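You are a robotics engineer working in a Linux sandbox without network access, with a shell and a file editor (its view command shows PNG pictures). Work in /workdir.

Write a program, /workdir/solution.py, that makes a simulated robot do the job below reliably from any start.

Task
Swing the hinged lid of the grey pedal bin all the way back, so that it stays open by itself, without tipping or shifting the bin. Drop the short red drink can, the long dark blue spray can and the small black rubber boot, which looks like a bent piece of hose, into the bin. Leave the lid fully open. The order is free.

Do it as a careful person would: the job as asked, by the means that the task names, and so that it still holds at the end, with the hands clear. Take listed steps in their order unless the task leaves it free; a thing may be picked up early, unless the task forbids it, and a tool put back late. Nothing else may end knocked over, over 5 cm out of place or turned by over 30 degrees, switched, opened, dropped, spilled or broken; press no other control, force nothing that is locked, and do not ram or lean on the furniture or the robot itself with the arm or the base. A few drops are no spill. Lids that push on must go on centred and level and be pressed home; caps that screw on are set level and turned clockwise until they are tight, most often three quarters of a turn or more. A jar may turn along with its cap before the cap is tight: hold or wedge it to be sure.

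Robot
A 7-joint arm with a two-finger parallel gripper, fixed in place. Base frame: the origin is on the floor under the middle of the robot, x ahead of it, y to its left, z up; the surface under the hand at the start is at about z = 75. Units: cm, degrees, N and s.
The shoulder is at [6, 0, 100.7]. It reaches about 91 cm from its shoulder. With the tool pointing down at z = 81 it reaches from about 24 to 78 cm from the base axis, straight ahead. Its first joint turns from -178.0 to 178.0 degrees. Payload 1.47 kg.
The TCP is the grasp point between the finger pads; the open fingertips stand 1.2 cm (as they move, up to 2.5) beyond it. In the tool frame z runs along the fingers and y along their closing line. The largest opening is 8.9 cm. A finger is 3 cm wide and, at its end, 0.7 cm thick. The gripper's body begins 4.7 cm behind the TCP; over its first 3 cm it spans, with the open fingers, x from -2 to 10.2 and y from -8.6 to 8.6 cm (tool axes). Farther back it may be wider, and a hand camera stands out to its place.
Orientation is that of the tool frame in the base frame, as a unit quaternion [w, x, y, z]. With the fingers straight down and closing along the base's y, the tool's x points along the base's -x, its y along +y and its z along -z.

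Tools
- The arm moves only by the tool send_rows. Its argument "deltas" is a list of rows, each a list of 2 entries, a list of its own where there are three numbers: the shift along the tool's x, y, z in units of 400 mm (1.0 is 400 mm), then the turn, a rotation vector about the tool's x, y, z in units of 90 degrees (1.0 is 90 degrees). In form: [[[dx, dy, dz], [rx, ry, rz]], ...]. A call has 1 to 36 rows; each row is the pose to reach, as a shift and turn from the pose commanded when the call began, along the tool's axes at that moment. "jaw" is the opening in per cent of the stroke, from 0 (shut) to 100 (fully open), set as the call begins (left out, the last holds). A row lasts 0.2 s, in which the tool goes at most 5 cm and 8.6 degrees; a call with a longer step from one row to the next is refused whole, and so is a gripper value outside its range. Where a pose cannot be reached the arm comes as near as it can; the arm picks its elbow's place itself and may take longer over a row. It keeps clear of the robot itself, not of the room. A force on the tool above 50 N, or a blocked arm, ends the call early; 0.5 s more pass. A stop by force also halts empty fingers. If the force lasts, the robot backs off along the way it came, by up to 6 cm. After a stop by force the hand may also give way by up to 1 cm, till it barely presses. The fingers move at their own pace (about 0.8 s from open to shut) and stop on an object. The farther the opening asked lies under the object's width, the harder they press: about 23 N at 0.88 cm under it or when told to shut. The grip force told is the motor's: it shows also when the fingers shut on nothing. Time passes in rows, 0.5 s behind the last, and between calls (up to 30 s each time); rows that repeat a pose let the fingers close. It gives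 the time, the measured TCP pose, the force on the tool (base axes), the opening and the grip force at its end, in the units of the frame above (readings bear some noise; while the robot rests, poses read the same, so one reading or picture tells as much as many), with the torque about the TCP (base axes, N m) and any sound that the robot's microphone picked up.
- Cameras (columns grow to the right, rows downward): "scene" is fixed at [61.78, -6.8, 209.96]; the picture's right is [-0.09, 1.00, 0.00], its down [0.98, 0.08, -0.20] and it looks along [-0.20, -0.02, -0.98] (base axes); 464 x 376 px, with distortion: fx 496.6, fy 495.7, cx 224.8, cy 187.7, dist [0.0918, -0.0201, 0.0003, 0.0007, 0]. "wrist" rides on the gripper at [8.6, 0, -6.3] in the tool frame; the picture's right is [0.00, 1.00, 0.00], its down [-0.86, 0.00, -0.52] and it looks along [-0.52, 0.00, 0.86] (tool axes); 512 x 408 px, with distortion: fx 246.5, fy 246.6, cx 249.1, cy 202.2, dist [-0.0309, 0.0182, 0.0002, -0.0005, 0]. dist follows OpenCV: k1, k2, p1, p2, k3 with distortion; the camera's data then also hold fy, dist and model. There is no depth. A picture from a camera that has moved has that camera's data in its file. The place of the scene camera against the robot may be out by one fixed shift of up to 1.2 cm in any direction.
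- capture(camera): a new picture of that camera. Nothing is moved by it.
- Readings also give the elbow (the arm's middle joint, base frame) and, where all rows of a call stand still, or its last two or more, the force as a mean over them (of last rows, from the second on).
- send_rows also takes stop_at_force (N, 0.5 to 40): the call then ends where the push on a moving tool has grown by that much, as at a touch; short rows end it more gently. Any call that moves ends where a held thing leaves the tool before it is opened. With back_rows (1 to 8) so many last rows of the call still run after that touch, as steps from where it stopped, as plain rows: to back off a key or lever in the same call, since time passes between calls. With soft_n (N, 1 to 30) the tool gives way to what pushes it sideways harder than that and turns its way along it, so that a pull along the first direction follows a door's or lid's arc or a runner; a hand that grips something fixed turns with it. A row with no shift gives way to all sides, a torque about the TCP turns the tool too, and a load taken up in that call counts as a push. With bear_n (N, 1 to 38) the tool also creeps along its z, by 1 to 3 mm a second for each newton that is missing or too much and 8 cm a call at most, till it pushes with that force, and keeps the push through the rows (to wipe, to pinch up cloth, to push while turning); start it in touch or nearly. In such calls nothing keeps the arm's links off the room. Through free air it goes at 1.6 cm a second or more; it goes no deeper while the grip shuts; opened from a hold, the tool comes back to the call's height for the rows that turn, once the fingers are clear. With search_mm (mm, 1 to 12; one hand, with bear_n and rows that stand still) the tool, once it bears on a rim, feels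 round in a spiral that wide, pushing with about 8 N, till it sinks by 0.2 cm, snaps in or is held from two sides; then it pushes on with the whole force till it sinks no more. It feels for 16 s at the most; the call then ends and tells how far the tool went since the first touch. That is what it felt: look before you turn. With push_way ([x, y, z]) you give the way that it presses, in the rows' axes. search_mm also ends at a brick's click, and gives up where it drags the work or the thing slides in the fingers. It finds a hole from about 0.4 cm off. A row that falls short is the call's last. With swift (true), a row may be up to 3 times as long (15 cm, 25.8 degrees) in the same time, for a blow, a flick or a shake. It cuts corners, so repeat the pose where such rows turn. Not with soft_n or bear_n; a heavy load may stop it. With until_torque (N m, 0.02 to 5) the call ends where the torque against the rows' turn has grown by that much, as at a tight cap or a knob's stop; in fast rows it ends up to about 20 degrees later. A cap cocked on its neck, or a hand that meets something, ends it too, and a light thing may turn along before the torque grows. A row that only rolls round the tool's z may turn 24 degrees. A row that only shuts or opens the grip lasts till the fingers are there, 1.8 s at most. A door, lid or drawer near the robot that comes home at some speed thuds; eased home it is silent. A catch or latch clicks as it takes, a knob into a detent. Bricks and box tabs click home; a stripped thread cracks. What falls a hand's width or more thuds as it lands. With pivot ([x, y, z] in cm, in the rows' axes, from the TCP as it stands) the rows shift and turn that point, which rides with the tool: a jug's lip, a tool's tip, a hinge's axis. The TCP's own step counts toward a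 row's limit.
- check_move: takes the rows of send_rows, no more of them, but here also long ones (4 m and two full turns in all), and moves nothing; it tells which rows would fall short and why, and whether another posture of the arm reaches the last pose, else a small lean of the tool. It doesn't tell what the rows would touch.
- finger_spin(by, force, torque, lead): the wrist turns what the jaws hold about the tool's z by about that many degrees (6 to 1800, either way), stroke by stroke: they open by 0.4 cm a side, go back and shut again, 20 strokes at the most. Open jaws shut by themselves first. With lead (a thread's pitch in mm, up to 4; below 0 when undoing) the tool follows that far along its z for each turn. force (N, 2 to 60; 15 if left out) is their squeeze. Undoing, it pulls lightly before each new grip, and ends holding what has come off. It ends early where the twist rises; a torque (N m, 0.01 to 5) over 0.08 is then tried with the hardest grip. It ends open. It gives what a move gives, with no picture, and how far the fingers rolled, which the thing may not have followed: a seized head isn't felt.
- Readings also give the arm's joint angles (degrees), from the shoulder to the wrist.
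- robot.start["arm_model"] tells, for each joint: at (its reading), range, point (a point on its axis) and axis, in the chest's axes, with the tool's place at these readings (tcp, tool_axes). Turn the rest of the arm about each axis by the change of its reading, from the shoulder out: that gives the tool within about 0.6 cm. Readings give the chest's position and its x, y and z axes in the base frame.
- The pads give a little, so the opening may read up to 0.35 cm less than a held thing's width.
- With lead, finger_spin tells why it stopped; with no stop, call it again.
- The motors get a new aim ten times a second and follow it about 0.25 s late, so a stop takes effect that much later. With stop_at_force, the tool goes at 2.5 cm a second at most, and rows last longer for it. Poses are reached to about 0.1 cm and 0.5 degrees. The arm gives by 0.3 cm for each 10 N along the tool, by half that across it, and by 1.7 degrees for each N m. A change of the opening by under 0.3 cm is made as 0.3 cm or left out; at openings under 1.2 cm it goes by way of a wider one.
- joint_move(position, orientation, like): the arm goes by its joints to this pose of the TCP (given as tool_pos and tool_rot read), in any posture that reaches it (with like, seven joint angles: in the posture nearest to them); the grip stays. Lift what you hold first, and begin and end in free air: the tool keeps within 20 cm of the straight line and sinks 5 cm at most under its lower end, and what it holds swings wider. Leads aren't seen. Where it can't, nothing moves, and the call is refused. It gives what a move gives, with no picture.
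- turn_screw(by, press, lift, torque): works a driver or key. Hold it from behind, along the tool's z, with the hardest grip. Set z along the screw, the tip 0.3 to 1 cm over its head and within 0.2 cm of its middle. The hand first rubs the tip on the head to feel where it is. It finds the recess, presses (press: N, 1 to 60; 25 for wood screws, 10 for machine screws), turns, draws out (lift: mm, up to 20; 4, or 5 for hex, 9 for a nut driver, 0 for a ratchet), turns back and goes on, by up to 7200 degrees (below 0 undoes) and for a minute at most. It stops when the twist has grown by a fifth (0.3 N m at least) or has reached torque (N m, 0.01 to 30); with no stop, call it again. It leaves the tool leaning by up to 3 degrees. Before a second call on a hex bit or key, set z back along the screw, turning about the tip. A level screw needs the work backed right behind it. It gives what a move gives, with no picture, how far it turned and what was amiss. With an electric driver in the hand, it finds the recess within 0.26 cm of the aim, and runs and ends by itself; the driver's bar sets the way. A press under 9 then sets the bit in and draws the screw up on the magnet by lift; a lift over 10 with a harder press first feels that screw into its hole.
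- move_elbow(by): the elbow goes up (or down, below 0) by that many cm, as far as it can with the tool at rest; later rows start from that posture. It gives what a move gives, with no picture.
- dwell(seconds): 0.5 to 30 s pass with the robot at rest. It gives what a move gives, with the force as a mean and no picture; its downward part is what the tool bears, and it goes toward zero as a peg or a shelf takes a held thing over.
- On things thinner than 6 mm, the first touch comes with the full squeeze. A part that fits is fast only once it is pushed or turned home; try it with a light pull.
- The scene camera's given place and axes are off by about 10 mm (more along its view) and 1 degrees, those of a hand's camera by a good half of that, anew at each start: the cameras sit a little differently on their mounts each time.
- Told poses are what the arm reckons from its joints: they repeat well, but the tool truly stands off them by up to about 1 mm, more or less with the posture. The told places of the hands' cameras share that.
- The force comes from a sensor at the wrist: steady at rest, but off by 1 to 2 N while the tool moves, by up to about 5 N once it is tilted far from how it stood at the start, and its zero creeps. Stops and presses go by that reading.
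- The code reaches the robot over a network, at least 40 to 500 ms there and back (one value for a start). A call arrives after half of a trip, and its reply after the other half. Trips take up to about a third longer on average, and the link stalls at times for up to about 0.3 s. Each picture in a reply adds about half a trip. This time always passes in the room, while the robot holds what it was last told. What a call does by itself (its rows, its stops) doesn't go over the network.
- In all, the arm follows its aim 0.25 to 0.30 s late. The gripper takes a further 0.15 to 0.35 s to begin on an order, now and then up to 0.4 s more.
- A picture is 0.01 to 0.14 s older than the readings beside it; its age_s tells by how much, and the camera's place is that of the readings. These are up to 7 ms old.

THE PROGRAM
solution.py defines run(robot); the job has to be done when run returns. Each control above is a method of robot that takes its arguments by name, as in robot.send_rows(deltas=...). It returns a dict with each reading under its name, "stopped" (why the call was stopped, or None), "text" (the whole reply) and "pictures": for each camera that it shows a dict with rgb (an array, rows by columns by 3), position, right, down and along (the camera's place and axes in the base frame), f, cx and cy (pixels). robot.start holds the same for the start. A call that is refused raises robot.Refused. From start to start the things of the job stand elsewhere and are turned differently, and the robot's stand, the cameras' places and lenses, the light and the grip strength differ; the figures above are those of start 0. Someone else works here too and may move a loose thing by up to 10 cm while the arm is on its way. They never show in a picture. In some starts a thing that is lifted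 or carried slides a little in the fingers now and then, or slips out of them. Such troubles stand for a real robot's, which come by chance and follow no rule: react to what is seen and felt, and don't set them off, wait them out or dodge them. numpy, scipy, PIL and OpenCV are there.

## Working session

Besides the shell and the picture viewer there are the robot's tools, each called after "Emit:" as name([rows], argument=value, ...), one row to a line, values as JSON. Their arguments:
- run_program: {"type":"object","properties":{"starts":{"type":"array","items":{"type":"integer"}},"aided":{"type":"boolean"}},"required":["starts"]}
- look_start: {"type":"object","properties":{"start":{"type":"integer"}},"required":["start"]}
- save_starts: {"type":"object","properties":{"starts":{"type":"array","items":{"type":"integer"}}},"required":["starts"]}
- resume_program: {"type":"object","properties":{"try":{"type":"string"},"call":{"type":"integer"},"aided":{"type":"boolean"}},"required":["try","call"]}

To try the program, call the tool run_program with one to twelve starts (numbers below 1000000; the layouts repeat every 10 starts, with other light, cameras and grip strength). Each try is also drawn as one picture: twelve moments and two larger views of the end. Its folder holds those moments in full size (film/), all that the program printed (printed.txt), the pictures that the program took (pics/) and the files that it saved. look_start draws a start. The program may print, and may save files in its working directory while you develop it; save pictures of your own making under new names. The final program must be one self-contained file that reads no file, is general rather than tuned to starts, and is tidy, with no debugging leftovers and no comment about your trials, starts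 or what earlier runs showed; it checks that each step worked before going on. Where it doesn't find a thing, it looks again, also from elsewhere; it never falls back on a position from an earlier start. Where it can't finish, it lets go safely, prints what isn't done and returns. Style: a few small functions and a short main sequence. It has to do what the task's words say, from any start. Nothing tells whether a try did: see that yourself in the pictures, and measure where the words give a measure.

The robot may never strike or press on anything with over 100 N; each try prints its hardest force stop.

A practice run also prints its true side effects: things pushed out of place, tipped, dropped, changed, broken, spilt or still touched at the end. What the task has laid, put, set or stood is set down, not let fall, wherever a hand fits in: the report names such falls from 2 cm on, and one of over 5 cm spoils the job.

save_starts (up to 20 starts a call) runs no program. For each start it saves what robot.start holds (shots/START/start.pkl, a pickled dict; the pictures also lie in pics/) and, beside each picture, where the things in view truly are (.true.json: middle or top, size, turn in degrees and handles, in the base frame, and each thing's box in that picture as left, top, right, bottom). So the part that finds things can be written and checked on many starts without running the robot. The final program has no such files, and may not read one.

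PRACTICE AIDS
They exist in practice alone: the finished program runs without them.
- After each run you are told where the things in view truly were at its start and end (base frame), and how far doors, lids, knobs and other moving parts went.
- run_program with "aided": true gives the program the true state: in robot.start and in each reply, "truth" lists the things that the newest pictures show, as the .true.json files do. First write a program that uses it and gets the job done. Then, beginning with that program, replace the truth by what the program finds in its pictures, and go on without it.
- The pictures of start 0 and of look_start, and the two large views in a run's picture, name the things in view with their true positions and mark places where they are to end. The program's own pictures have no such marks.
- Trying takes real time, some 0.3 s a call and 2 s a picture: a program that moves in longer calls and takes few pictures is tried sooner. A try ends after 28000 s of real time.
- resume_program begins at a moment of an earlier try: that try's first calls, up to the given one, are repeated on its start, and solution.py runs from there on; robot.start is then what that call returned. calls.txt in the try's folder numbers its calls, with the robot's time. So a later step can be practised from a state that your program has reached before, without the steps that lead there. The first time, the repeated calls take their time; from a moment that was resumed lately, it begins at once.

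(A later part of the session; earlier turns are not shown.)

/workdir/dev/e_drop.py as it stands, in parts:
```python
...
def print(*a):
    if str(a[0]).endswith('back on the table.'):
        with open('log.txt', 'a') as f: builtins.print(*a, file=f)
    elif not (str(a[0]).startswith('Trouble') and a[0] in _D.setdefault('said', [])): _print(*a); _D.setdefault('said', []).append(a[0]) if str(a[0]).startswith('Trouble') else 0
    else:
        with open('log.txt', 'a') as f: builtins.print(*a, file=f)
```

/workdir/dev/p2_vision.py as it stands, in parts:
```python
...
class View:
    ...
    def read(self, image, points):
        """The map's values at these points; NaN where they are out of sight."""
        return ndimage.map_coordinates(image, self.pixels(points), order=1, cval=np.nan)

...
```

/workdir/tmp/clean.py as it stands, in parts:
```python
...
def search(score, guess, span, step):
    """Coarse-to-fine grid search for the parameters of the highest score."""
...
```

View /workdir/tmp/v.png

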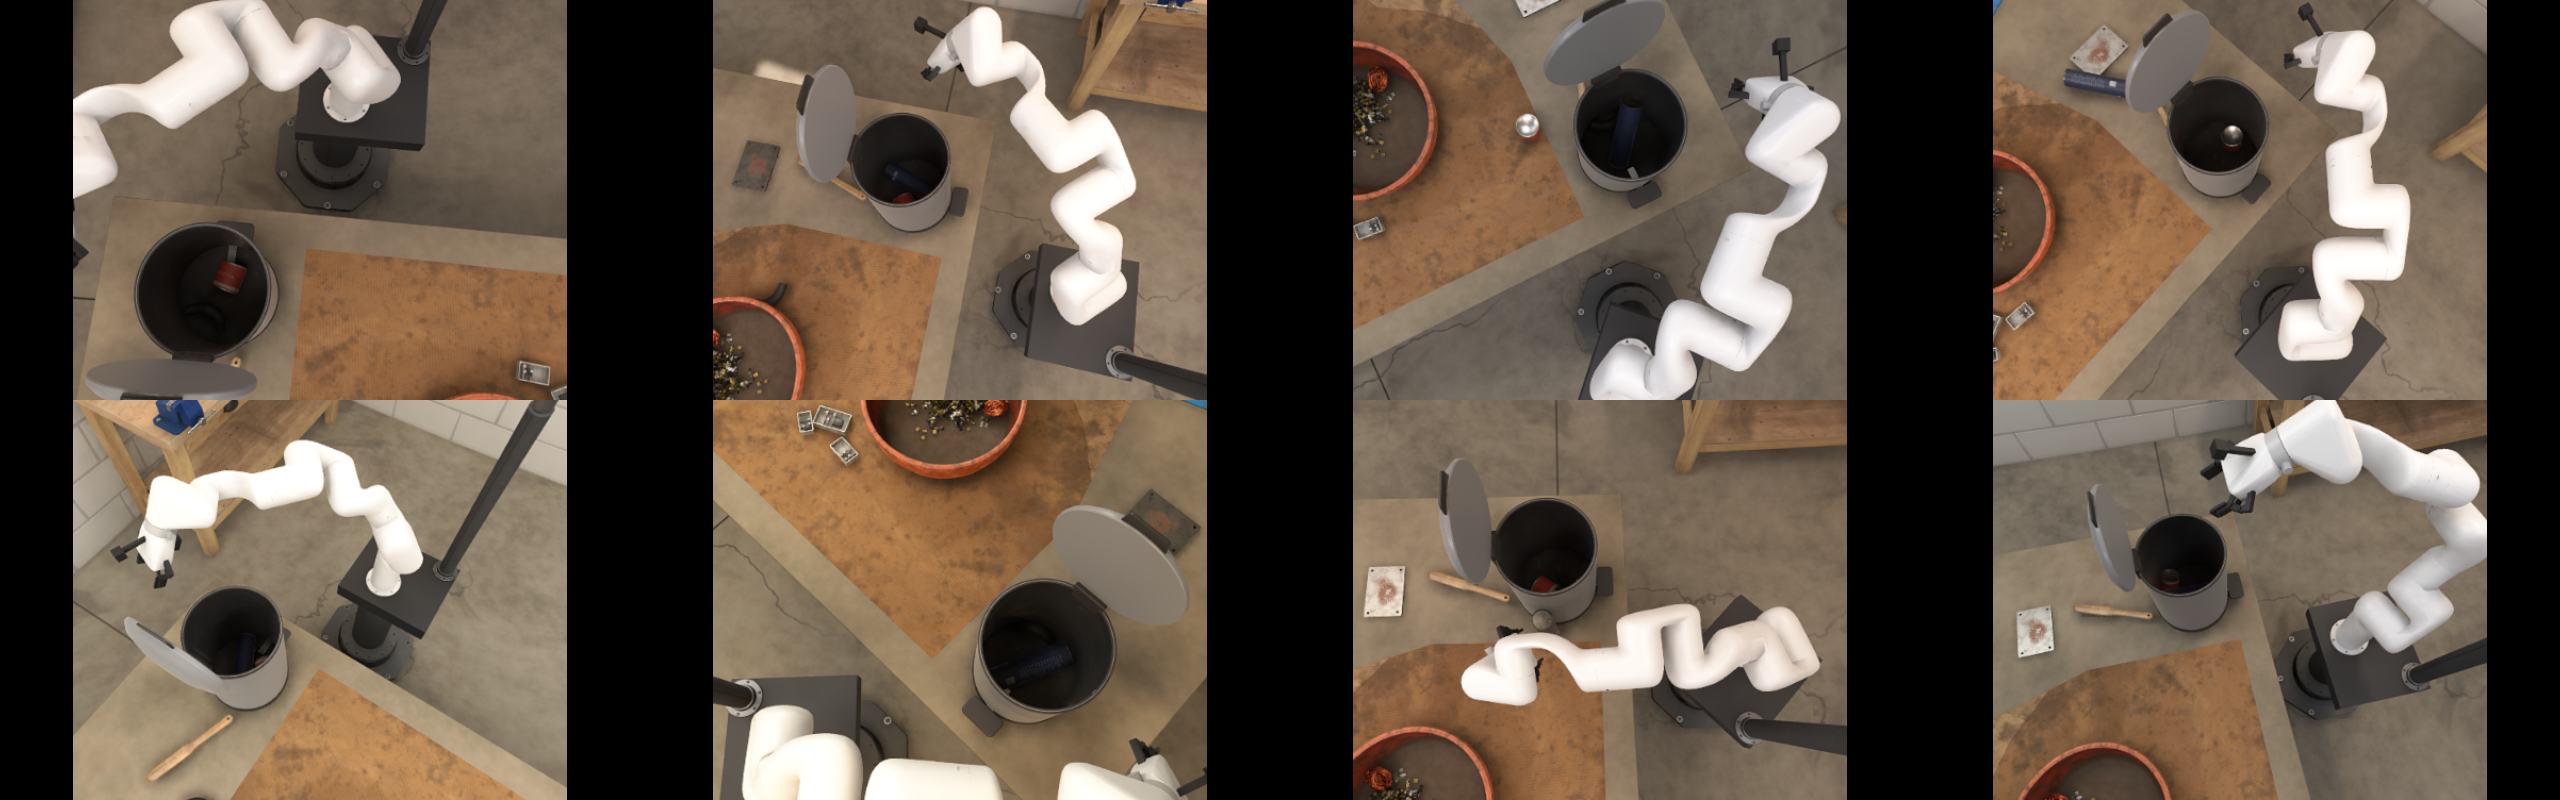

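```bash
cd /workdir && for s in 4 9 5; do echo == $s; grep -E "^Trouble|FORCED|fell_in|REFUSED|^Not" runs/036_start$s/log.txt | cut -c1-95 | uniq -c | head -24; done; grep -B3 REFUSED runs/036_start6/log.txt | cut -c1-330
```

```text
== 4
      1 Trouble with the drink can: it has moved.
      1  FORCED boot [ 3. 38. 27.]
      1 Trouble with the boot: it is back on the table.
      1  FORCED spray can [11. 35. 44.]
      1 Trouble with the spray can: it is back on the table.
      1  FORCED drink can [ 0. 20. 45.]
      1 Trouble with the drink can: it is back on the table.
      1  FORCED boot [ 1. 15. 48.]
      1  fell_in 0.2s False
      1 Trouble with the boot: it was lost on the way.
      1    REFUSED joint_move {'position': [41.954099373521906, -50.99028513194691, 140.47430810014157]
      1 Trouble with the spray can: refused: it found no way there; nothing moved.
      1 Trouble with the drink can: no longer where it was seen.
      1 Trouble with the boot: not found on the table.
      1 Trouble with the drink can: no longer where it was seen.
      1 Trouble with the boot: not found on the table.
      1 Trouble with the drink can: no longer where it was seen.
      1 Trouble with the boot: not found on the table.
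      1 Trouble with the drink can: no longer where it was seen.
      1 Trouble with the boot: not found on the table.
      1  FORCED drink can [10. 26. 23.]
      1 Trouble with the drink can: it is back on the table.
      1 Trouble with the boot: not found on the table.
      1 Trouble with the drink can: no longer where it was seen.
== 9
      1  FORCED drink can [ 3. 29. 32.]
      1 Trouble with the drink can: it is back on the table.
      1  FORCED boot [ 4. 30. 35.]
      1 Trouble with the boot: it is back on the table.
      1  FORCED spray can [ 6. 19. 60.]
      1  fell_in 0.2s False
      1 Trouble with the spray can: it was lost on the way.
      1  FORCED drink can [ 2. 16. 46.]
      1 Trouble with the drink can: it is back on the table.
      1  FORCED boot [ 9. 33. 23.]
      1 Trouble with the boot: it is back on the table.
      1 Trouble with the spray can: not found on the table.
      1 Trouble with the drink can: stopped in row 4: the force on the tool changed by as much as was a
      1 Trouble with the boot: it is back on the table.
      1 Trouble with the spray can: not found on the table.
      1 Trouble with the boot: no longer where it was seen.
      1 Trouble with the spray can: not found on the table.
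      1 Trouble with the boot: no longer where it was seen.
      1 Trouble with the spray can: not found on the table.
      1 Trouble with the boot: no longer where it was seen.
      1 Trouble with the spray can: not found on the table.
      1 Trouble with the boot: no longer where it was seen.
      1 Trouble with the spray can: not found on the table.
      1 Trouble with the boot: no longer where it was seen.
== 5
      1  FORCED drink can [ 1. 31. 30.]
      1 Trouble with the drink can: it is back on the table.
      1  FORCED boot [ 6. 35. 37.]
      1 Trouble with the boot: it is back on the table.
      1  FORCED spray can [ 0. 22. 57.]
      1  fell_in 0.2s False
      1 Trouble with the spray can: it was lost on the way.
      1  FORCED drink can [ 2. 13. 49.]
      1  fell_in 0.2s True
      1  FORCED boot [ 8. 25. 23.]
      1 Trouble with the boot: it is back on the table.
      1 Trouble with the spray can: not found on the table.
      1 Trouble with the boot: it is back on the table.
     11 Trouble with the spray can: not found on the table.
      1 Not done: spray can
 plan 0.5s (array([ 61.16, -15.41, 119.2 ]), 'z', array([ 0.94, -0.33,  0.  ]), 'x', array([0., 0., 1.]), array([ 38., -15., -34., 119.,  53., -31., -58.]))
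 route 2.8s (4, 'gap', np.float64(1.9))
   joint t=205.7 p=[ 79.5  20.7 107.1] q=[ 48  34 -37  86  78  13 -51] dq=3.3 F=[0.3, -0.4, -0.9] T=[0.05, -0.02, 0.08] gap=5.55 stop=None 
   REFUSED joint_move {'position': [67.6906312409381, 5.807777092812055, 133.3285556246992], 'like': [55.46702101120634, -5.2766595641745795, -36.00360280460472, 104.87750117753036, 64.24818739373866, -18.107220404100286, -49.148851678666944], 'orientation': [-0.11729125440079144, 0.7225668567748195, -0.08079572915918878, 0.6764
```

```bash
cd /workdir && echo "== 4 can"; awk '/FORCED boot \[ 1/{f=1} f' runs/036_start4/log.txt | grep -B14 -m1 "no longer" | cut -c1-210; echo "== 4 inside"; grep " inside" runs/036_start4/log.txt | head -8 | cut -c1-50|tr '\n' ';'; echo; echo "== 9 boot"; grep -B9 -m1 "boot: no longer" runs/036_start9/log.txt | cut -c1-200; echo "== 5"; grep -n -E "locate.*boot|FORCED|Trouble with the boot|cap.*bent" runs/036_start5/log.txt | awk '/FORCED boot \[ 8/{f=1} f' | head -14 | sed -E "s/\('(switc|pedal|waste|basin|casin|spray|drink)[^)]*\),? ?//g" | cut -c1-170; grep -h REFUSED runs/0[12]*/log.txt | wc -l
```

```text
== 4 can
 locate 0.2s ('drink can', (array([ 47.87, -49.84,  78.25,   0.  ]), 0.97, 'shape', 'silver', 2))
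 locate 0.1s ('boot', None)
 locate 0.7s ('spray can', (array([ 63.32, -59.92,  77.8 , -41.67]), 0.81, 'shape', 'blue', 2))
 plan 2.2s (array([ 47.87, -49.74,  78.74]), 'z', array([ 0.  , -0.21, -0.98]), 'x', array([1., 0., 0.]), array([ -3.,  41., -57.,  91.,  31.,  58., -65.]))
 route 2.2s (4, 'gap', np.float64(3.9))
   joint t=456.5 p=[ 43.3 -34.2 112.1] q=[  1  -8 -40 103  -7  69 -14] dq=2.7 F=[-0.4, 0.1, 0.3] T=[0.02, -0.01, 0.0] gap=8.86 stop=None 
   joint t=458.1 p=[ 45.9 -38.6 107.7] q=[  5   8 -50  96  -2  66 -36] dq=0.7 F=[0.2, -0.4, 0.3] T=[0.06, 0.03, -0.01] gap=8.86 stop=None 
   joint t=459.7 p=[ 47.8 -47.1  91.4] q=[ -4  41 -56  90  30  58 -64] dq=1.1 F=[0.0, -0.5, -0.5] T=[0.06, 0.0, -0.01] gap=8.86 stop=None 
   cap 44 wrist look_at_table [('pedal', [38.7, -67.0, 122.4], 94.0, None), ('drink', [47.9, -50.2, 78.3], 178.0, 90), ('bent ', [34.5, -62.8, 79.7], -149.0, 142), ('spray', [63.1, -60.2, 77.8], 142.0, 117), ('
 locate 0.0s ('drink can', (array([ 48.18, -50.23,  78.25,   0.  ]), 0.75, 'shape', 'silver', 2))
 plan 2.3s (array([ 48.18, -50.13,  78.74]), 'z', array([ 0.  , -0.21, -0.98]), 'x', array([1., 0., 0.]), array([ -4.,  42., -57.,  89.,  32.,  58., -65.]))
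   send_ t=466.0 p=[ 48.2 -48.9  84.7] q=[ -9  47 -50  90  34  50 -66] F=[0.4, -0.4, 0.0] T=[0.05, 0.06, -0.02] gap=8.86 stop=None 
   cap 45 wrist look_at_table [('pedal', [38.7, -67.0, 122.4], 94.0, None), ('drink', [47.9, -50.2, 78.3], 178.0, 90), ('bent ', [34.5, -62.8, 79.7], -149.0, 142), ('spray', [63.1, -60.2, 77.8], 142.0, 117), ('
 locate 0.1s ('drink can', None)
Trouble with the drink can: no longer where it was seen.
== 4 inside
 inside -0.0 0.0 0 ['boot', 'spray can', 'drink ca; inside -0.0 0.0 0 ['spray can', 'drink can', 'boo; inside -0.0 0.0 0 ['drink can', 'boot', 'spray ca; inside 0.0 0.0 0 ['boot', 'spray can', 'drink can; inside 0.01 0.03 0 ['boot', 'spray can', 'drink c; inside -0.0 0.0 0 ['spray can', 'drink can', 'boo; inside -0.0 0.0 0 ['drink can', 'boot', 'spray ca; inside 0.0 0.0 0 ['boot', 'spray can', 'drink can;
== 9 boot
 locate 0.1s ('spray can', None)
 plan 1.3s (array([52.16, 39.59, 78.25]), 'z', array([ 0.21,  0.01, -0.98]), 'x', array([-0.03,  1.  ,  0.  ]), array([ 96.,  34., -61., 103.,  28.,  52., -65.]))
 route 1.8s (4, 'gap', np.float64(1.3))
   joint t=728.2 p=[ 33.7  40.6 108.6] q=[ 54 -12  -6 118  24  57   4] dq=2.4 F=[-1.1, -0.6, -0.2] T=[0.12, -0.13, -0.09] gap=8.88 stop=None 
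   joint t=730.1 p=[38.8 43.6 98.4] q=[ 73   7 -24 109  14  55 -26] dq=4.0 F=[-1.1, -0.1, 0.3] T=[0.01, -0.17, -0.04] gap=8.88 stop=None 
   joint t=731.9 p=[42.5 46.7 93. ] q=[ 94  26 -43 100   3  53 -56] dq=4.0 F=[-1.1, -0.5, -0.3] T=[0.09, -0.18, 0.02] gap=8.88 stop=None 
   joint t=733.5 p=[49.5 39.6 91.1] q=[ 93  32 -57 103  24  51 -63] dq=3.7 F=[-1.7, 0.5, 2.4] T=[-0.04, -0.16, -0.02] gap=8.88 stop=None 
   cap 77 wrist look_at_table [('pedal', [70.6, 35.2, 122.4], 94.0, None), ('drink', [60.6, 28.9, 80.6], 10.0, 129), ('bent ', [56.5, 20.5, 78.8], 48.0, 11), ('spray', [51.2, 36.8, 85.4], -103.0, 91),
 locate 0.2s ('boot', None)
Trouble with the boot: no longer where it was seen.
== 5
410: FORCED boot [ 8. 25. 23.]
418:   cap 50 wrist look_at_table [('bent ', [74.2, 4.4, 77.7], -31.0, 106), ]
419: locate 0.3s ('boot', (array([ 73.95,   2.84,  76.5 , 153.33]), 0.8, 'shape', 'black', 5))
421:Trouble with the boot: it is back on the table.
426:   cap 51 wrist lid_stands_open [('bent ', [74.2, 4.4, 77.7], -31.0, 106), ]
432:   cap 52 wrist look_at_table [('bent ', [74.2, 4.4, 77.7], -31.0, 106), ]
434: locate 0.5s ('boot', (array([ 73.82,   3.71,  76.5 , -25.  ]), 0.76, 'shape', 'black', 4))
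438:   cap 53 wrist look_at_table [('bent ', [74.2, 4.4, 77.7], -31.0, 106), ]
440: locate 0.1s ('boot', None)
445:   cap 54 wrist look_at_table [('bent ', [74.2, 4.4, 77.7], -31.0, 106), ]
447: locate 0.5s ('boot', (array([ 73.85,   2.96,  76.5 , 153.33]), 0.79, 'shape', 'black', 5))
454:   cap 55 wrist look_at_table [('bent ', [74.2, 4.4, 77.7], -31.0, 106), ]
456: locate 0.1s ('boot', None)
462:   cap 56 wrist look_at_table [('bent ', [74.2, 4.4, 77.7], -31.0, 106), ]
3
```

```bash
cd /workdir && python3 - <<'E'
import glob,re,ast,numpy as np
for f in sorted(glob.glob('runs/*/log.txt')):
    L=open(f).read().split('\n')
    for i,l in enumerate(L):
        if 'REFUSED' in l:
            kw=ast.literal_eval(l[l.index('{'):l.index('}')+1]); prev=[x for x in L[:i] if ' q=' in x][-1]
            print(f[5:-8],re.search(r'p=\[[^\]]*\] q=\[[^\]]*\]',prev).group(0),'->',np.round(kw['position']),np.round(kw['like']),l[l.index('}')+1:][:40])
E
awk 'NR>462' runs/036_start5/log.txt | grep -v -E "^ (route|plan)|'(spray|drink) can'," | sed -E "s/\('(switc|pedal|waste|basin|casin|spray|drink|wire )[^)]*\),? ?//g; s/ q=\[[^]]*\]//; s/ T=\[[^]]*\]//; s/ dq=[0-9.]*//" | cut -c1-150 | head -48
```

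```text
017_start34 p=[ 25.7 -43.  125.8] q=[-102  -22   24  100   22   70  -25] -> [ 25. -30. 126.] [-93. -51.  16. 124.  29.  67. -23.]  it found no way there; nothing moved
018_start34 p=[ 27.2 -41.4 125.7] q=[-103  -24   29  100   15   70  -30] -> [ 26. -30. 126.] [-93. -51.  16. 124.  29.  67. -23.]  it found no way there; nothing moved
018_start34 p=[ 25.2 -40.  124.5] q=[-103  -26   29  102   11   74  -32] -> [ 26. -30. 126.] [-93. -51.  16. 124.  29.  67. -23.]  it found no way there; nothing moved
036_start0 p=[ 27.4 -29.7 124.2] q=[-102  -30   29   98   16   95  -19] -> [ 26. -30. 126.] [-92. -51.  16. 124.  29.  67. -23.]  it found no way there; nothing moved
036_start4 p=[ 64.2 -45.2 121.2] q=[  0  22 -43  88  54  13 -39] -> [ 42. -51. 140.] [ -8.   5. -32.  91.  66. -31. -26.]  it found no way there; nothing moved
036_start6 p=[ 79.5  20.7 107.1] q=[ 48  34 -37  86  78  13 -51] -> [ 68.   6. 133.] [ 55.  -5. -36. 105.  64. -18. -49.]  it found no way there; nothing moved
036_start8 p=[ 49.8  41.6 137.7] q=[-28 -24  62 101  66  12 -16] -> [ 50.  33. 140.] [ 42. -15.  -9. 122. -17. -30.  42.]  it found no way there; nothing moved
 locate 0.5s ('boot', (array([ 74.21,   3.8 ,  76.5 , -30.  ]), 0.77, 'shape', 'black', 4))
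   joint t=508.1 p=[ 77.5   4.4 107. ] F=[0.2, 0.9, -0.6] gap=8.88 stop=None 
   cap 57 wrist look_at_table [('bent ', [74.2, 4.4, 77.7], -31.0, 106), ]
 locate 0.5s ('boot', (array([ 73.59,   4.36,  76.5 , 146.67]), 0.81, 'shape', 'black', 4))
   joint t=512.2 p=[ 60.4  -1.1 118.7] F=[-0.5, 0.8, 0.2] gap=8.88 stop=None 
   joint t=514.3 p=[ 46.6 -30.5 117.9] F=[-0.1, 1.0, -0.3] gap=8.88 stop=None 
   joint t=516.7 p=[ 40.5 -43.6 107. ] F=[-0.3, 0.9, -0.2] gap=8.88 stop=None 
   cap 58 wrist look_at_table [('bent ', [74.2, 4.4, 77.7], -31.0, 106), ]
 locate 0.1s ('boot', None)
   joint t=519.2 p=[ 48.  -47.1 112.4] F=[-0.5, 0.8, -0.1] gap=8.88 stop=None 
   joint t=521.5 p=[ 57.2 -50.  107. ] F=[-0.1, 1.0, 0.0] gap=8.88 stop=None 
   cap 59 wrist look_at_table [('bent ', [74.2, 4.4, 77.7], -31.0, 106), ]
 locate 0.2s ('boot', None)
Trouble with the spray can: not found on the table.
   send_ t=525.2 p=[ 57.4 -49.9 107. ] F=[-0.2, 0.7, -0.4] gap=8.88 stop=None 
   joint t=527.6 p=[ 57.1 -34.5 121.6] F=[0.0, 1.2, -0.2] gap=8.88 stop=None 
   joint t=529.1 p=[ 49.8 -19.9 134.1] F=[-0.4, 1.1, -0.4] gap=8.88 stop=None 
   cap 60 wrist lid_stands_open [('bent ', [74.2, 4.4, 77.7], -31.0, 106), ]
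 fit_bin 0.1s (array([ 59.83, -19.89,  75.  ,   0.12]), 0.89)
 inside -0.01 0.0 0 ['boot', 'spray can']
   joint t=533.4 p=[ 49.6  -9.7 129.9] F=[-0.1, 1.1, -0.7] gap=8.88 stop=None 
   joint t=534.8 p=[ 45.4  -0.7 127.5] F=[-0.4, 0.9, -0.5] gap=8.88 stop=None 
   joint t=536.0 p=[ 41.9   2.2 126. ] F=[0.0, 0.9, -0.2] gap=8.88 stop=None 
   cap 61 wrist look_at_table [('bent ', [74.2, 4.4, 77.7], -31.0, 106), ]
 locate 0.5s ('boot', (array([ 73.86,   2.64,  76.5 , 155.  ]), 0.79, 'shape', 'black', 5))
   joint t=541.2 p=[ 53.4   8.3 115.1] F=[0.4, 0.3, 0.0] gap=8.88 stop=None 
   joint t=542.9 p=[ 65.9   9.  100. ] F=[-0.3, 0.6, -0.3] gap=8.88 stop=None 
   joint t=544.4 p=[71.1  3.9 90.8] F=[-0.4, 1.1, -0.2] gap=8.88 stop=None 
   cap 62 wrist look_at_table [('bent ', [74.2, 4.4, 77.7], -31.0, 106), ]
 locate 0.6s ('boot', (array([ 74.25,   3.92,  76.5 , 155.  ]), 0.76, 'shape', 'black', 4))
   joint t=548.6 p=[74.3  4.  90.8] F=[-0.2, 0.2, 0.0] gap=8.88 stop=None 
   cap 63 wrist look_at_table [('bent ', [74.2, 4.4, 77.7], -31.0, 106), ]
 locate 0.4s ('boot', (array([ 74.34,   3.91,  76.5 , 151.67]), 0.78, 'shape', 'black', 4))
   send_ t=554.6 p=[74.3  3.8 83.9] F=[-0.1, 0.4, 0.3] gap=8.88 stop=None 
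   cap 64 wrist look_at_table [('bent ', [74.2, 4.4, 77.7], -31.0, 106), ]
 locate 0.5s ('boot', (array([ 75.28,   3.44,  76.5 , 156.67]), 0.65, 'shape', 'black', 4))
   send_ t=559.2 p=[75.3  3.5 77.8] F=[-0.1, 0.2, -0.1] gap=8.88 stop=None 
   send_ t=562.5 p=[75.3  3.4 77.9] F=[-0.4, 0.3, 0.8] gap=2.28 stop=None 
   send_ t=564.6 p=[75.2  3.5 90.8] F=[-0.6, 0.6, -0.1] gap=2.24 stop=None 
   joint t=570.2 p=[ 69.2  11.1 108.2] F=[-0.1, 1.2, 0.8] gap=0.0 stop=the held thing left the tool; the commanded pose is now the measured one ['hear
   send_ t=572.5 p=[ 69.2  11.1 108.1] F=[-0.4, 0.3, 0.0] gap=0.0 stop=None 
   send_ t=575.7 p=[ 69.2  11.1 108.1] F=[-0.1, 0.4, -0.1] gap=8.88 stop=None 
   joint t=577.5 p=[ 56.8   3.7 121.4] F=[-0.3, 0.6, -0.1] gap=8.88 stop=None 
   joint t=579.2 p=[ 41.9   1.7 126. ] F=[-0.1, 0.9, -0.2] gap=8.88 stop=None 
   cap 65 wrist look_at_table [('bent ', [76.8, 13.8, 76.4], 142.0, 169), ]
 locate 0.5s ('boot', (array([ 76.77,  15.49,  76.5 , -21.67]), 0.88, 'shape', 'black', 5))
Trouble with the boot: it is back on the table.
   send_ t=582.5 p=[ 42.    1.7 126. ] F=[-0.2, 0.5, -0.6] gap=8.88 stop=None 
```

```bash
cd /workdir; ls; cat dev/build.sh; wc -l dev/*.py; cat dev/p1_geom.py dev/p2_vision.py
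```

```text
dev
pics
runs
shots
solution.py
start0
tmp
#!/bin/sh
cd /workdir
cat dev/p1_geom.py dev/p2_vision.py dev/p3_motion.py dev/p4_job.py > tmp/clean.py
if [ "$1" = debug ]; then cat tmp/clean.py dev/debug.py > solution.py; else cp tmp/clean.py solution.py; fi
python3 -c "import solution"; rm -rf __pycache__
   84 dev/base.py
   58 dev/debug.py
   21 dev/e1.py
   40 dev/e2.py
   38 dev/e3.py
   29 dev/e_drop.py
   43 dev/e_upright.py
   92 dev/p1_geom.py
  196 dev/p2_vision.py
  159 dev/p3_motion.py
  335 dev/p4_job.py
    6 dev/resume34.py
   10 dev/sheet.py
   10 dev/tlib.py
   44 dev/vis0.py
 1165 total
"""Swing the pedal bin's lid open and drop the drink can, the spray can and the boot into the bin.

Units are cm, degrees and N. Poses are 4 x 4 matrices in the base frame; most helpers take stacks of them.
"""
from collections import deque, namedtuple
from contextlib import suppress

import cv2
import numpy as np
from numpy.linalg import inv, norm
from scipy import ndimage
from scipy.spatial import KDTree
from scipy.spatial.transform import Rotation

X, Y, Z = np.eye(3)
TABLE = 75.0
PEDESTAL, REACH = 18.0, 90.0
ROUNDS = 20

# The bin's frame stands on the table under its middle, with x pointing from the lid's tab to the hinge.
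RIM, MOUTH, OUTER = 34.7, 11.5, 12.4
HINGE, TAB, WIDE_OPEN = (12.5, 0, 34.9), 25.7, 94.0

# A thing at rest is a tube round a spine. It is gripped across one of its sites (x, y, yaw), or turned by a skew.
Thing = namedtuple('Thing', 'name colour radius spine sites skews')
SHAPES = (Thing('drink can', 'red', 3.25, [(-2.4, 0, 0), (2.4, 0, 0)], [(0, 0, 0)], [0, 90]),
          Thing('boot', 'black', 1.5, [(-4.6, -3, 0), (-2.6, -0.8, 0), (0, 0, 0), (2.6, -0.8, 0), (4.6, -3, 0)],
                [(0, 0, 0), (-2.9, -1.1, 36), (2.9, -1.1, -36)], [0, -20, 20, -40, 40]),
          Thing('boot', 'black', 1.5, [(-4.8, 0, 0), (0, 0, 0), (2.6, 0, 1.3), (4.2, 0, 4)],
                [(0, 0, 0), (-2.4, 0, 0), (2, 0, 0)], [0, -20, 20, -40, 40]),
          Thing('spray can', 'blue', 2.8, [(-10, 0, 0), (10, 0, 0)], [(0, 0, 0), (-5, 0, 0), (5, 0, 0)], [0]))
ON_END = Thing('drink can', 'silver', 3.25, [(0, 0, 0), (0, 0, 0.1)], [(0, 0, 0)], range(0, 180, 20))
Find = namedtuple('Find', 'thing pose match')
Held = namedtuple('Held', 'thing pose path')


class Trouble(Exception):
    """A step did not work."""


# ---------------------------------------------------------------- geometry

def shift(x=0, y=0, z=0):
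    offset = np.stack(np.broadcast_arrays(x, y, z), -1)
    pose = np.tile(np.eye(4), offset.shape[:-1] + (1, 1))
    pose[..., :3, 3] = offset
    return pose


def turn(axis, angle):
    pose = shift(np.zeros(np.shape(angle)))
    turns = Rotation.from_rotvec(np.outer(angle, axis), degrees=True)
    pose[..., :3, :3] = turns.as_matrix().reshape(pose[..., :3, :3].shape)
    return pose


def stand(x, y, yaw=0, height=0):
    return shift(x, y, TABLE + height) @ turn(Z, yaw)


def aim(pitch):
    """The tool pointing along x, dipped by `pitch`, with its camera on top."""
    return turn(Y, pitch) @ np.array([[0, 0, 1, 0], [0, -1, 0, 0], [1, 0, 0, 0], [0, 0, 0, 1]])


def apply(pose, points):
    return np.asarray(points) @ np.swapaxes(pose[..., :3, :3], -1, -2) + pose[..., None, :3, 3]


def twist(pose):
    """The rotation vector of a pose."""
    return Rotation.from_matrix(pose[..., :3, :3]).as_rotvec(degrees=True)


def arc(radius, height, first=0, last=360, count=48):
    angles = np.radians(np.linspace(first, last, count, endpoint=False) + (last - first) / count / 2)
    return np.column_stack([radius * np.cos(angles), radius * np.sin(angles), np.full(count, height)])


def grid(*axes):
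    return np.stack(np.meshgrid(*axes, indexing='ij'), -1)


def search(score, guess, span, step):
    """Coarse-to-fine grid search for the parameters of the highest score."""
    for _ in range(3):
        trials = grid(*[g + np.arange(-s, s + d / 2, d) for g, s, d in zip(guess, span, step)]).reshape(-1, len(span))
        scores = score(*trials.T)
        guess, span, step = trials[scores.argmax()], np.minimum(span, np.multiply(step, 2 / 3)), np.divide(step, 3)
    return guess, scores.max()


# ---------------------------------------------------------------- seeing

def edge(start, end, outward, count=8):
    """Pairs of points just inside and just outside a straight edge."""
    line = np.linspace(start, end, count)
    return np.array([line - outward, line + outward])


def mirrored(*edges):
    half = np.concatenate(edges, 1)
    return np.concatenate([half, half * [1, -1, 1]], 1)


# Outlines as pairs of points. The first of each pair is darker or, for the lid and the can's end, less warm.
FINGER_EDGES = mirrored(edge((1.5, 5.27, -2.4), (1.5, 5.18, 0.9), 0.06 * Y, 12),
                        edge((1.5, 4.65, 1.07), (1.5, 5.1, 1.07), 0.07 * Z, 6),
                        edge((1.2, 4.45, 1), (-1.1, 4.45, 1), 0.1 * Z, 12),
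                        edge((-1.26, 4.45, 0.8), (-1.4, 4.45, -2.2), -0.15 * X, 12))
FINGER_BOX = grid([-1.9, 1.9], [4.1, 6, 8, 10, 13], [-4.5, -2, 1.4]).reshape(-1, 3)
LID_EDGES = np.array([arc(OUTER - 0.6, RIM + 1.2), arc(OUTER + 0.6, RIM + 1.2)])
LID_FACE = np.vstack([arc(radius, RIM + 2, count=2 * radius) for radius in (3, 6, 9)])
BIN_FLOOR = np.vstack([arc(radius, 4, count=6 * radius) for radius in range(1, 11)])
MOUTH_EDGES = np.array([arc(MOUTH - 0.25, RIM), arc(MOUTH + 0.25, RIM)])
END_EDGES = np.array([arc(2.7, 6.6, count=24), arc(3.5, 6.6, count=24)])
PEDAL_EDGES = mirrored(edge((-17.4, 0.3, 3.8), (-17.4, 3.8, 3.8), -0.5 * X, 6),
                       edge((-13.3, 4.7, 3.8), (-16.7, 4.7, 3.8), 0.5 * Y, 6))
BAND_EDGES = mirrored(*[np.array([arc(12.3, z + d, 118, 156, 12), arc(12.3, z - d, 118, 156, 12)])
                        for z, d in ((RIM, -0.25), (RIM - 0.87, 0.25))])
CELL, MATCH, WIDEST = 0.4, 0.53, 1.6
TOP_VIEW = grid(np.arange(-40, REACH + 15, CELL), np.arange(-REACH - 15, REACH + 15, CELL), [TABLE])[:, :, 0]
BASIN_LEVEL = TOP_VIEW[::5, ::5] + 11 * Z


class View:
    """A picture as maps of lightness, redness and warmth, to be read at places in the room."""

    def __init__(self, picture, tool, offset=0, grey=0):
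        self.lens, self.tool = picture, tool
        self.axes = np.column_stack([picture[name] for name in ('right', 'down', 'along')])
        self.eye = picture['position'] + tool[:3, :3] @ (offset + np.zeros(3))
        self.colours = np.log(cv2.GaussianBlur(np.float32(picture['rgb']), (0, 0), 1) + 4.0) - grey
        r, g, b = np.moveaxis(self.colours, -1, 0)
        self.light, self.red, self.warm = (r + g + b) / 3, r - 1.5 * g + 0.5 * b, r - b

    def pixels(self, points):
        local = (points - self.eye) @ self.axes
        x, y = np.moveaxis(np.clip(local[..., :2] / np.maximum(local[..., 2:], 1e-3), -WIDEST, WIDEST), -1, 0)
        lens, rr = self.lens, x * x + y * y
        k1, k2, p1, p2, k3 = lens.get('dist', np.zeros(5))
        gain = 1 + rr * (k1 + rr * (k2 + rr * k3)) + 2 * (p1 * y + p2 * x)
        return np.array([lens['cy'] + lens.get('fy', lens['f']) * (y * gain + p1 * rr),
                         lens['cx'] + lens['f'] * (x * gain + p2 * rr)])

    def frames(self, point):
        """Whether a point lies well inside the picture's border."""
        return np.all(np.abs(self.pixels(point) / self.light.shape - 0.5) < 0.47)

    def read(self, image, points):
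        """The map's values at these points; NaN where they are out of sight."""
        return ndimage.map_coordinates(image, self.pixels(points), order=1, cval=np.nan)

    def contrast(self, image, poses, edges, full=0.4):
        """How clearly an outline shows at each pose, from -1 to 1."""
        inside, outside = (self.read(image, apply(poses, side)) for side in edges)
        return np.nan_to_num(np.tanh((outside - inside) / full)).mean(-1)

    def hide(self, points, margin=0):
        """Blank out the convex body that these points lie on, and `margin` pixels round it."""
        local = (points - self.eye) @ self.axes
        points = points[np.abs(local[:, :2]).max(1) < WIDEST * local[:, 2]]
        if len(points):
            hull = cv2.convexHull(np.int32(self.pixels(points)[::-1].T))
            covered = cv2.fillConvexPoly(np.zeros(self.light.shape, np.uint8), hull, 1)
            for image in (self.colours, self.light, self.red, self.warm):
                image[cv2.dilate(covered, None, iterations=margin) > 0] = np.nan


def camera_offset(views):
    """How far the hand's camera sits from its told place, going by the open fingers in its pictures."""
    def score(x, y, z):
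        return sum(view.contrast(view.light, view.tool @ shift(-x, -y, -z), FINGER_EDGES) for view in views)
    return search(score, (0, 0, 0), (1.4, 1.2, 1.8), (0.1, 0.1, 0.15))[0]


def spot_lid(view):
    """The middle of the shut lid, a grey disc on a browner ground, or None."""
    def score(x, y):
        face = view.read(view.warm, apply(stand(x, y), LID_FACE))
        grey = np.mean(face < np.nanmedian(view.warm) - 0.06, axis=-1)
        return grey * view.contrast(view.warm, stand(x, y), LID_EDGES, 0.08)
    middle, best = search(score, (40, 0), (50, 85), (1, 1))
    return middle if best > 0.66 else None


def grey_of(view, x, y):
    """The colour that the grey lid has in this picture."""
    patch = apply(stand(x, y), LID_FACE)
    return np.nanmedian([view.read(view.colours[..., c], patch) for c in range(3)], axis=1)


def fit_bin(view, edges, guess, span):
    """The bin's pose near a guess, going by one of its outlines, and how clearly that shows."""
    def score(x, y, yaw):
        return view.contrast(view.light, guess @ shift(x, y) @ turn(Z, yaw), edges)
    (x, y, yaw), clarity = search(score, (0, 0, 0), span, (0.3, 0.3, 3))
    return guess @ shift(x, y) @ turn(Z, yaw), clarity


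def enclosed(mask):
    """A mask with each of its patches filled out to a convex one."""
    filled = np.uint8(mask)
    for outline in cv2.findContours(filled, cv2.RETR_EXTERNAL, cv2.CHAIN_APPROX_SIMPLE)[0]:
        cv2.fillConvexPoly(filled, cv2.convexHull(outline), 1)
    return filled > 0


def colour_mask(view, colour, points):
    """Which points of a top view have a thing's colour, and which are in sight. Black within red does not count."""
    light, red, warm = (view.read(image, points) for image in (view.light, view.red, view.warm))
    seen = np.isfinite(light)
    if colour == 'red':
        mask = red > 0.33
    elif colour == 'blue':
        mask = ndimage.binary_closing(warm < -0.04, iterations=2)
    else:
        glow = light + warm / 2
        brightest = ndimage.maximum_filter(np.where(seen, glow, -np.inf), 17)
        ground = ndimage.minimum_filter(np.where(seen, brightest, np.inf), 17)
        mask = (glow < ground - 0.5) & (warm > -0.04) & (warm < 0.55) & ~enclosed(red > 0.33)
    return ndimage.binary_opening(mask), seen


def silhouette(thing, poses, eye, points):
    """For each pose of the thing, which of the lines of sight to these points meet its mantle."""
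    rays = (points - eye) / norm(points - eye, axis=-1, keepdims=True)
    spine, hits = np.moveaxis(apply(poses, thing.spine) - eye, 1, 0), False
    for a, b in zip(spine, spine[1:]):
        length = norm(b[0] - a[0])
        axis, middle = (b - a) / length, (a + b) / 2
        slope, start = axis @ rays.T, np.sum(axis * middle, 1, keepdims=True)
        across, nearest = 1 - slope ** 2, middle @ rays.T - slope * start
        depth = nearest ** 2 - across * (np.sum(middle ** 2, 1, keepdims=True) - start ** 2 - thing.radius ** 2)
        along = slope * (nearest - np.sqrt(np.abs(depth))) / (across + 1e-9) - start
        hits = hits | ((depth > 0) & (np.abs(along) < length / 2 + 0.1))
    return hits


def fit_thing(view, thing, points, blob, last):
    """The pose in which the thing best covers a blob of its colour; poses far from its last one count for less."""
    middle, length = points[blob].mean(0), norm(thing.spine, axis=1).max()
    span = max(2, length // 2)
    near = blob | (norm(points - middle, axis=1) < length + thing.radius + span)
    points, blob = points[near], blob[near]

    def score(x, y, yaw):
        poses = stand(x, y, yaw, thing.radius)
        hits = silhouette(thing, poses, view.eye, points)
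        doubt = norm((poses - last.pose)[:, :2, 3], axis=1) / 50 if last else 0
        return (hits & blob).sum(1) / (hits | blob).sum(1) - doubt
    (x, y, yaw), match = search(score, (*middle[:2], 0), (span, span, 180 if len(thing.spine) > 2 else 90), (1, 1, 15))
    return Find(thing, stand(x, y, yaw, thing.radius), match)


def blobs(view, thing, nearest):
    """The points in sight, and a mask over them for each patch of the thing's colour and size within reach."""
    points = TOP_VIEW + thing.radius * Z
    mask, seen = colour_mask(view, thing.colour, points)
    points, labels = points[seen], ndimage.label(mask)[0][seen]
    size = 2 * thing.radius * norm(np.diff(thing.spine, axis=0), axis=1).sum() / CELL ** 2
    areas = np.bincount(labels)
    for label in np.flatnonzero((areas > 0.4 * size) & (areas < 4 * size)):
        middle = points[labels == label].mean(0)
        if nearest < norm(middle[:2]) < REACH and view.frames(middle):
            yield points, labels == label


def spot_end(view, last):
    """The drink can standing on end, which shows from above as little more than a silvery disc, or None."""
    def score(x, y):
        return view.contrast(view.warm - view.light, stand(x, y), END_EDGES, 0.3) * (np.hypot(x, y) < REACH)
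    known = last and last.thing is ON_END
    guess, span, least = (last.pose[:2, 3], (2.1, 2.1), 0.6) if known else ((40, 0), (50, 85), 0.88)
    middle, match = search(score, guess, span, (0.7, 0.7))
    return Find(ON_END, stand(*middle, 0, ON_END.radius), match) if match > least else None


def locate(view, name, last=None):
    """The best match for a thing, or None. A first search passes over what is in line with the robot's pedestal."""
    if name == ON_END.name and (find := spot_end(view, last)):
        return find
    nearest = PEDESTAL if last else np.interp(TABLE, [0, view.eye[2]], [PEDESTAL, norm(view.eye[:2])])
    shapes = [thing for thing in SHAPES if thing.name == name]
    finds = [fit_thing(view, thing, *blob, last) for thing in shapes for blob in blobs(view, thing, nearest)]
    return max((find for find in finds if find.match > MATCH), key=lambda find: find.match, default=None)
```

```bash
cd /workdir; cat dev/p3_motion.py
```

```text
# ---------------------------------------------------------------- planning

# Each joint's offset from the one before with the arm stretched upward, its axis and the range to plan in.
OFFSETS = [(6, 0, 100.7), (0, 0, 0), (0, 0, 29.3), (5.25, 0, 0), (-7.75, 0, 34.25), (0, 0, 0), (-7.6, 0, 9.7)]
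AXES = np.array([Z, Y, Z, Y, Z, Y, Z])
LOWEST, HIGHEST = np.array([[-170, -110, -150, 36, -130, -90, -170], [170, 110, 150, 168, 130, 165, 170]])
SHOULDER, FLANGE = shift(*OFFSETS[0][:2]), shift(z=14.98) @ turn(Z, 180)
MAST = np.vstack([arc(2.7, z, count=8) + (-9, 16, 0) for z in range(75, 170, 3)])

# Spheres that cover the arm: link (7 is the tool), place in that link's frame, radius.
HALF_HAND = ((0, 2, -8.5, 4), (0, 6.5, -6.2, 2.3), (0, 5, -2, 1.7), (-0.8, 4.8, 0.5, 0.8), (0.8, 4.8, 0.5, 0.8))
BODY = np.array([(1, 0, 6.5, 10, 5.5), (1, 0, 0, 14, 5.5), (1, 0, 0, 21, 5.3), (2, 5.25, 1, 0, 5.5), (3, 0, -7, 0, 5.2),
                 (3, -6.25, -7, 7.7, 5.2), (3, -7.75, 0, 9.7, 5), (3, -7.75, 0, 14.7, 4.8), (4, 0, -0.5, -14.5, 4.6),
                 (4, 0, -6, -7.5, 4.2), (4, 0, -5.5, 0, 5), (5, 0, 1, 0, 5), (5, -7.6, 0, -0.5, 4.6),
                 (5, -7.6, 0, 5.5, 4.3), (7, 0, 0, -14.2, 4.3), (7, 8.6, 0, -6.3, 2.5), (7, 5.4, 0, -9.2, 2)]
                + [(7, x, side * y, z, radius) for side in (-1, 1) for x, y, z, radius in HALF_HAND])
FINGERTIPS = np.array([(x, side * y, z) for x in (-1.5, 1.5) for side in (-1, 1)
                       for y, z in ((5.2, 1.2), (4, 2), (2.2, 2.5))])
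RANDOM = np.random.default_rng(0)


def links(postures):
    """The frames of the seven links and of the tool."""
    frames = [np.eye(4)]
    for offset, axis, angle in zip(OFFSETS, AXES, np.moveaxis(postures, -1, 0)):
        frames.append(frames[-1] @ shift(*offset) @ turn(axis, angle))
    return np.stack(frames[1:] + [frames[-1] @ FLANGE], -3)


def solve(poses, postures, rounds):
    """Move each posture toward its pose with the least joint motion; also tells which ones get there."""
    for _ in range(rounds):
        frames = links(postures)
        tool, axes = frames[:, 7], np.einsum('njab,jb->nja', frames[:, :7, :3, :3], AXES)
        error = np.hstack([(poses - tool)[:, :3, 3] / 30, np.radians(twist(poses @ inv(tool)))])
        jacobian = np.dstack([np.cross(axes, (tool[:, None] - frames[:, :7])[..., :3, 3]) / 30, axes])
        size = norm(error, axis=1, keepdims=True)
        step = error / np.maximum(1, size / 0.3)
        push = np.linalg.solve(jacobian.swapaxes(1, 2) @ jacobian + 1e-3 * np.eye(6), step[..., None])
        postures = np.clip(postures + np.degrees(jacobian @ push)[..., 0], LOWEST, HIGHEST)
    return postures, size[:, 0] < 0.003


def bearing(pose):
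    """The direction from the shoulder to a pose."""
    x, y = np.moveaxis((pose - SHOULDER)[..., :2, 3], -1, 0)
    return np.degrees(np.arctan2(y, x))


def seeds(poses, swivel):
    """Rough postures for these poses, with the elbow swung aside by `swivel`."""
    postures = np.tile([0.0, -15, swivel, 100, 0, 60, 0], (len(poses), 1))
    postures[:, 0] = bearing(poses) - swivel
    postures[:, 6] = twist(inv(links(postures)[:, 7]) @ poses)[:, 2]
    return postures


def beads(thing, pose):
    """Closely spaced points along a thing's spine."""
    count = 2 + int(np.ptp(thing.spine)) // 4
    return apply(pose, np.linspace(thing.spine[:-1], thing.spine[1:], count).reshape(-1, 3))


class Room:
    """What is known of the surroundings, and how clear of them the arm stays."""

    def __init__(self):
        self.bin, self.lid, self.inside = None, 0, None
        self.left = deque(dict.fromkeys(thing.name for thing in SHAPES))
        self.finds, self.tried, self.target, self.held = {}, [], 'lid', None
        self.red = np.zeros(BASIN_LEVEL.shape[:2], bool)

    def bin_parts(self):
        """Points on the bin's wall, on its pedal and on its lid."""
        if self.bin is None:
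            return []
        wall = np.vstack([arc(radius, z) for radius in (MOUTH, OUTER) for z in np.linspace(0, RIM, 18)])
        lid = np.vstack([arc(radius, z) - HINGE[0] * X for radius in np.linspace(2, OUTER, 6) for z in (0, 3)])
        return [apply(self.bin, wall), apply(self.bin, PEDAL_EDGES[1]),
                apply(self.bin @ shift(*HINGE) @ turn(Y, self.lid), lid)]

    def basin(self):
        """Points on the rim of the red basin, which is far wider than the drink can."""
        patches = ndimage.label(self.red, np.ones((3, 3)))[0]
        return BASIN_LEVEL[self.red & (np.bincount(patches.ravel())[patches] > 25)]

    def obstacles(self):
        """Points on the robot's mast, the basin, the bin and the things that are not in turn."""
        parts = [MAST, self.basin()] + self.bin_parts()
        for thing, pose, _ in self.finds.values():
            if thing.name != self.target:
                parts += [beads(thing, pose) + thing.radius * way for way in (X, -X, Y, -Y, Z)]
        return KDTree(np.vstack(parts))

    def gaps(self, postures, floor=TABLE + 2):
        """The free space round each sphere of the arm and of what it holds."""
        spheres = BODY
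        if self.held:
            thing, pose, _ = self.held
            spheres = np.vstack([BODY, [(7, *bead, thing.radius + 0.5) for bead in beads(thing, pose)]])
        frames = links(postures)[..., spheres[:, 0].astype(int), :3, :]
        points = np.sum(frames[..., :3] * spheres[:, None, 1:4], -1) + frames[..., 3]
        distance = self.obstacles().query(points, distance_upper_bound=12)[0]
        return np.minimum(distance, points[..., 2] - floor) - spheres[:, 4]

    def brink(self, places):
        """A penalty for carrying a thing on the robot's side of the bin, toward the table's edge."""
        return (np.minimum(apply(inv(self.bin), places)[..., 0], 0) / 6) ** 2 if self.held else 0


def crowding(gaps, margin):
    return np.sum(np.maximum(margin - gaps, 0) ** 2, -1)


def plan(room, now, paths, penalties=0, least=0):
    """The best of several tool paths that the arm can follow with a gap of `least`, and the posture to begin it in."""
    starts = [np.tile(now, (len(paths), 1))] + [seeds(paths[:, 0], swivel) for swivel in (-60, -25, 0, 25, 60)]
    costs = np.tile(penalties + np.zeros(len(paths)), len(starts))
    paths = np.tile(paths, (len(starts), 1, 1, 1))
    track = [solve(paths[:, 0], np.vstack(starts), 25)]
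    for poses in paths.swapaxes(0, 1)[1:]:
        track.append(solve(poses, track[-1][0], 4))
    postures, reached = (np.stack(part, 1) for part in zip(*track))
    gaps = room.gaps(postures, TABLE - 3).min(1)
    spare = np.minimum(postures - LOWEST, HIGHEST - postures).min(1)
    costs += crowding(gaps, 4) + crowding(spare, 12) / 20
    costs += norm(postures[:, 0, 2::2], axis=1) / 60 + norm(postures[:, 0] - now, axis=1) / 40
    costs[~reached.all(1) | (gaps.min(1) < least)] = np.inf
    if np.isinf(costs.min()):
        raise Trouble('the arm cannot get there freely')
    return paths[costs.argmin()], postures[costs.argmin(), 0]


def route(room, start, goal):
    """The corners of a short and free way between two postures, found by narrowing down random detours."""
    def along(corners, count):
        legs = np.linspace(corners[..., :-1, :], corners[..., 1:, :], count, axis=-2)
        return np.concatenate(legs.swapaxes(0, -3), -2)

    def cost(ways):
        postures = along(ways, 12)
        places = links(postures)[..., 7, :3, 3]
        steps = norm(np.diff(places, axis=1), axis=-1) + norm(np.diff(postures, axis=1), axis=-1) / 4
        return np.sum(steps * (1 + crowding(room.gaps(postures[:, 1:]), 6) / 4 + room.brink(places[:, 1:])), 1)

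    way = np.array([start, goal])
    gaps = room.gaps(along(way, 40))
    if not room.held and np.all(gaps > np.minimum(gaps[[0, -1]].min(0) - 0.5, 5)):
        return way
    way = np.linspace(start, goal, 4)
    for spread in np.geomspace(30, 3, 10):
        ways = np.tile(way, (120, 1, 1))
        ways[:, 1:3] = np.clip(way[1:3] + spread * RANDOM.normal(size=(120, 2, 7)), LOWEST, HIGHEST)
        way = ways[cost(ways).argsort()[:8]].mean(0)
    if np.any(room.gaps(along(way, 30)) < np.minimum(gaps[[0, -1]].min(0) - 0.5, 1.5)):
        raise Trouble('found no free way')
    return way
```

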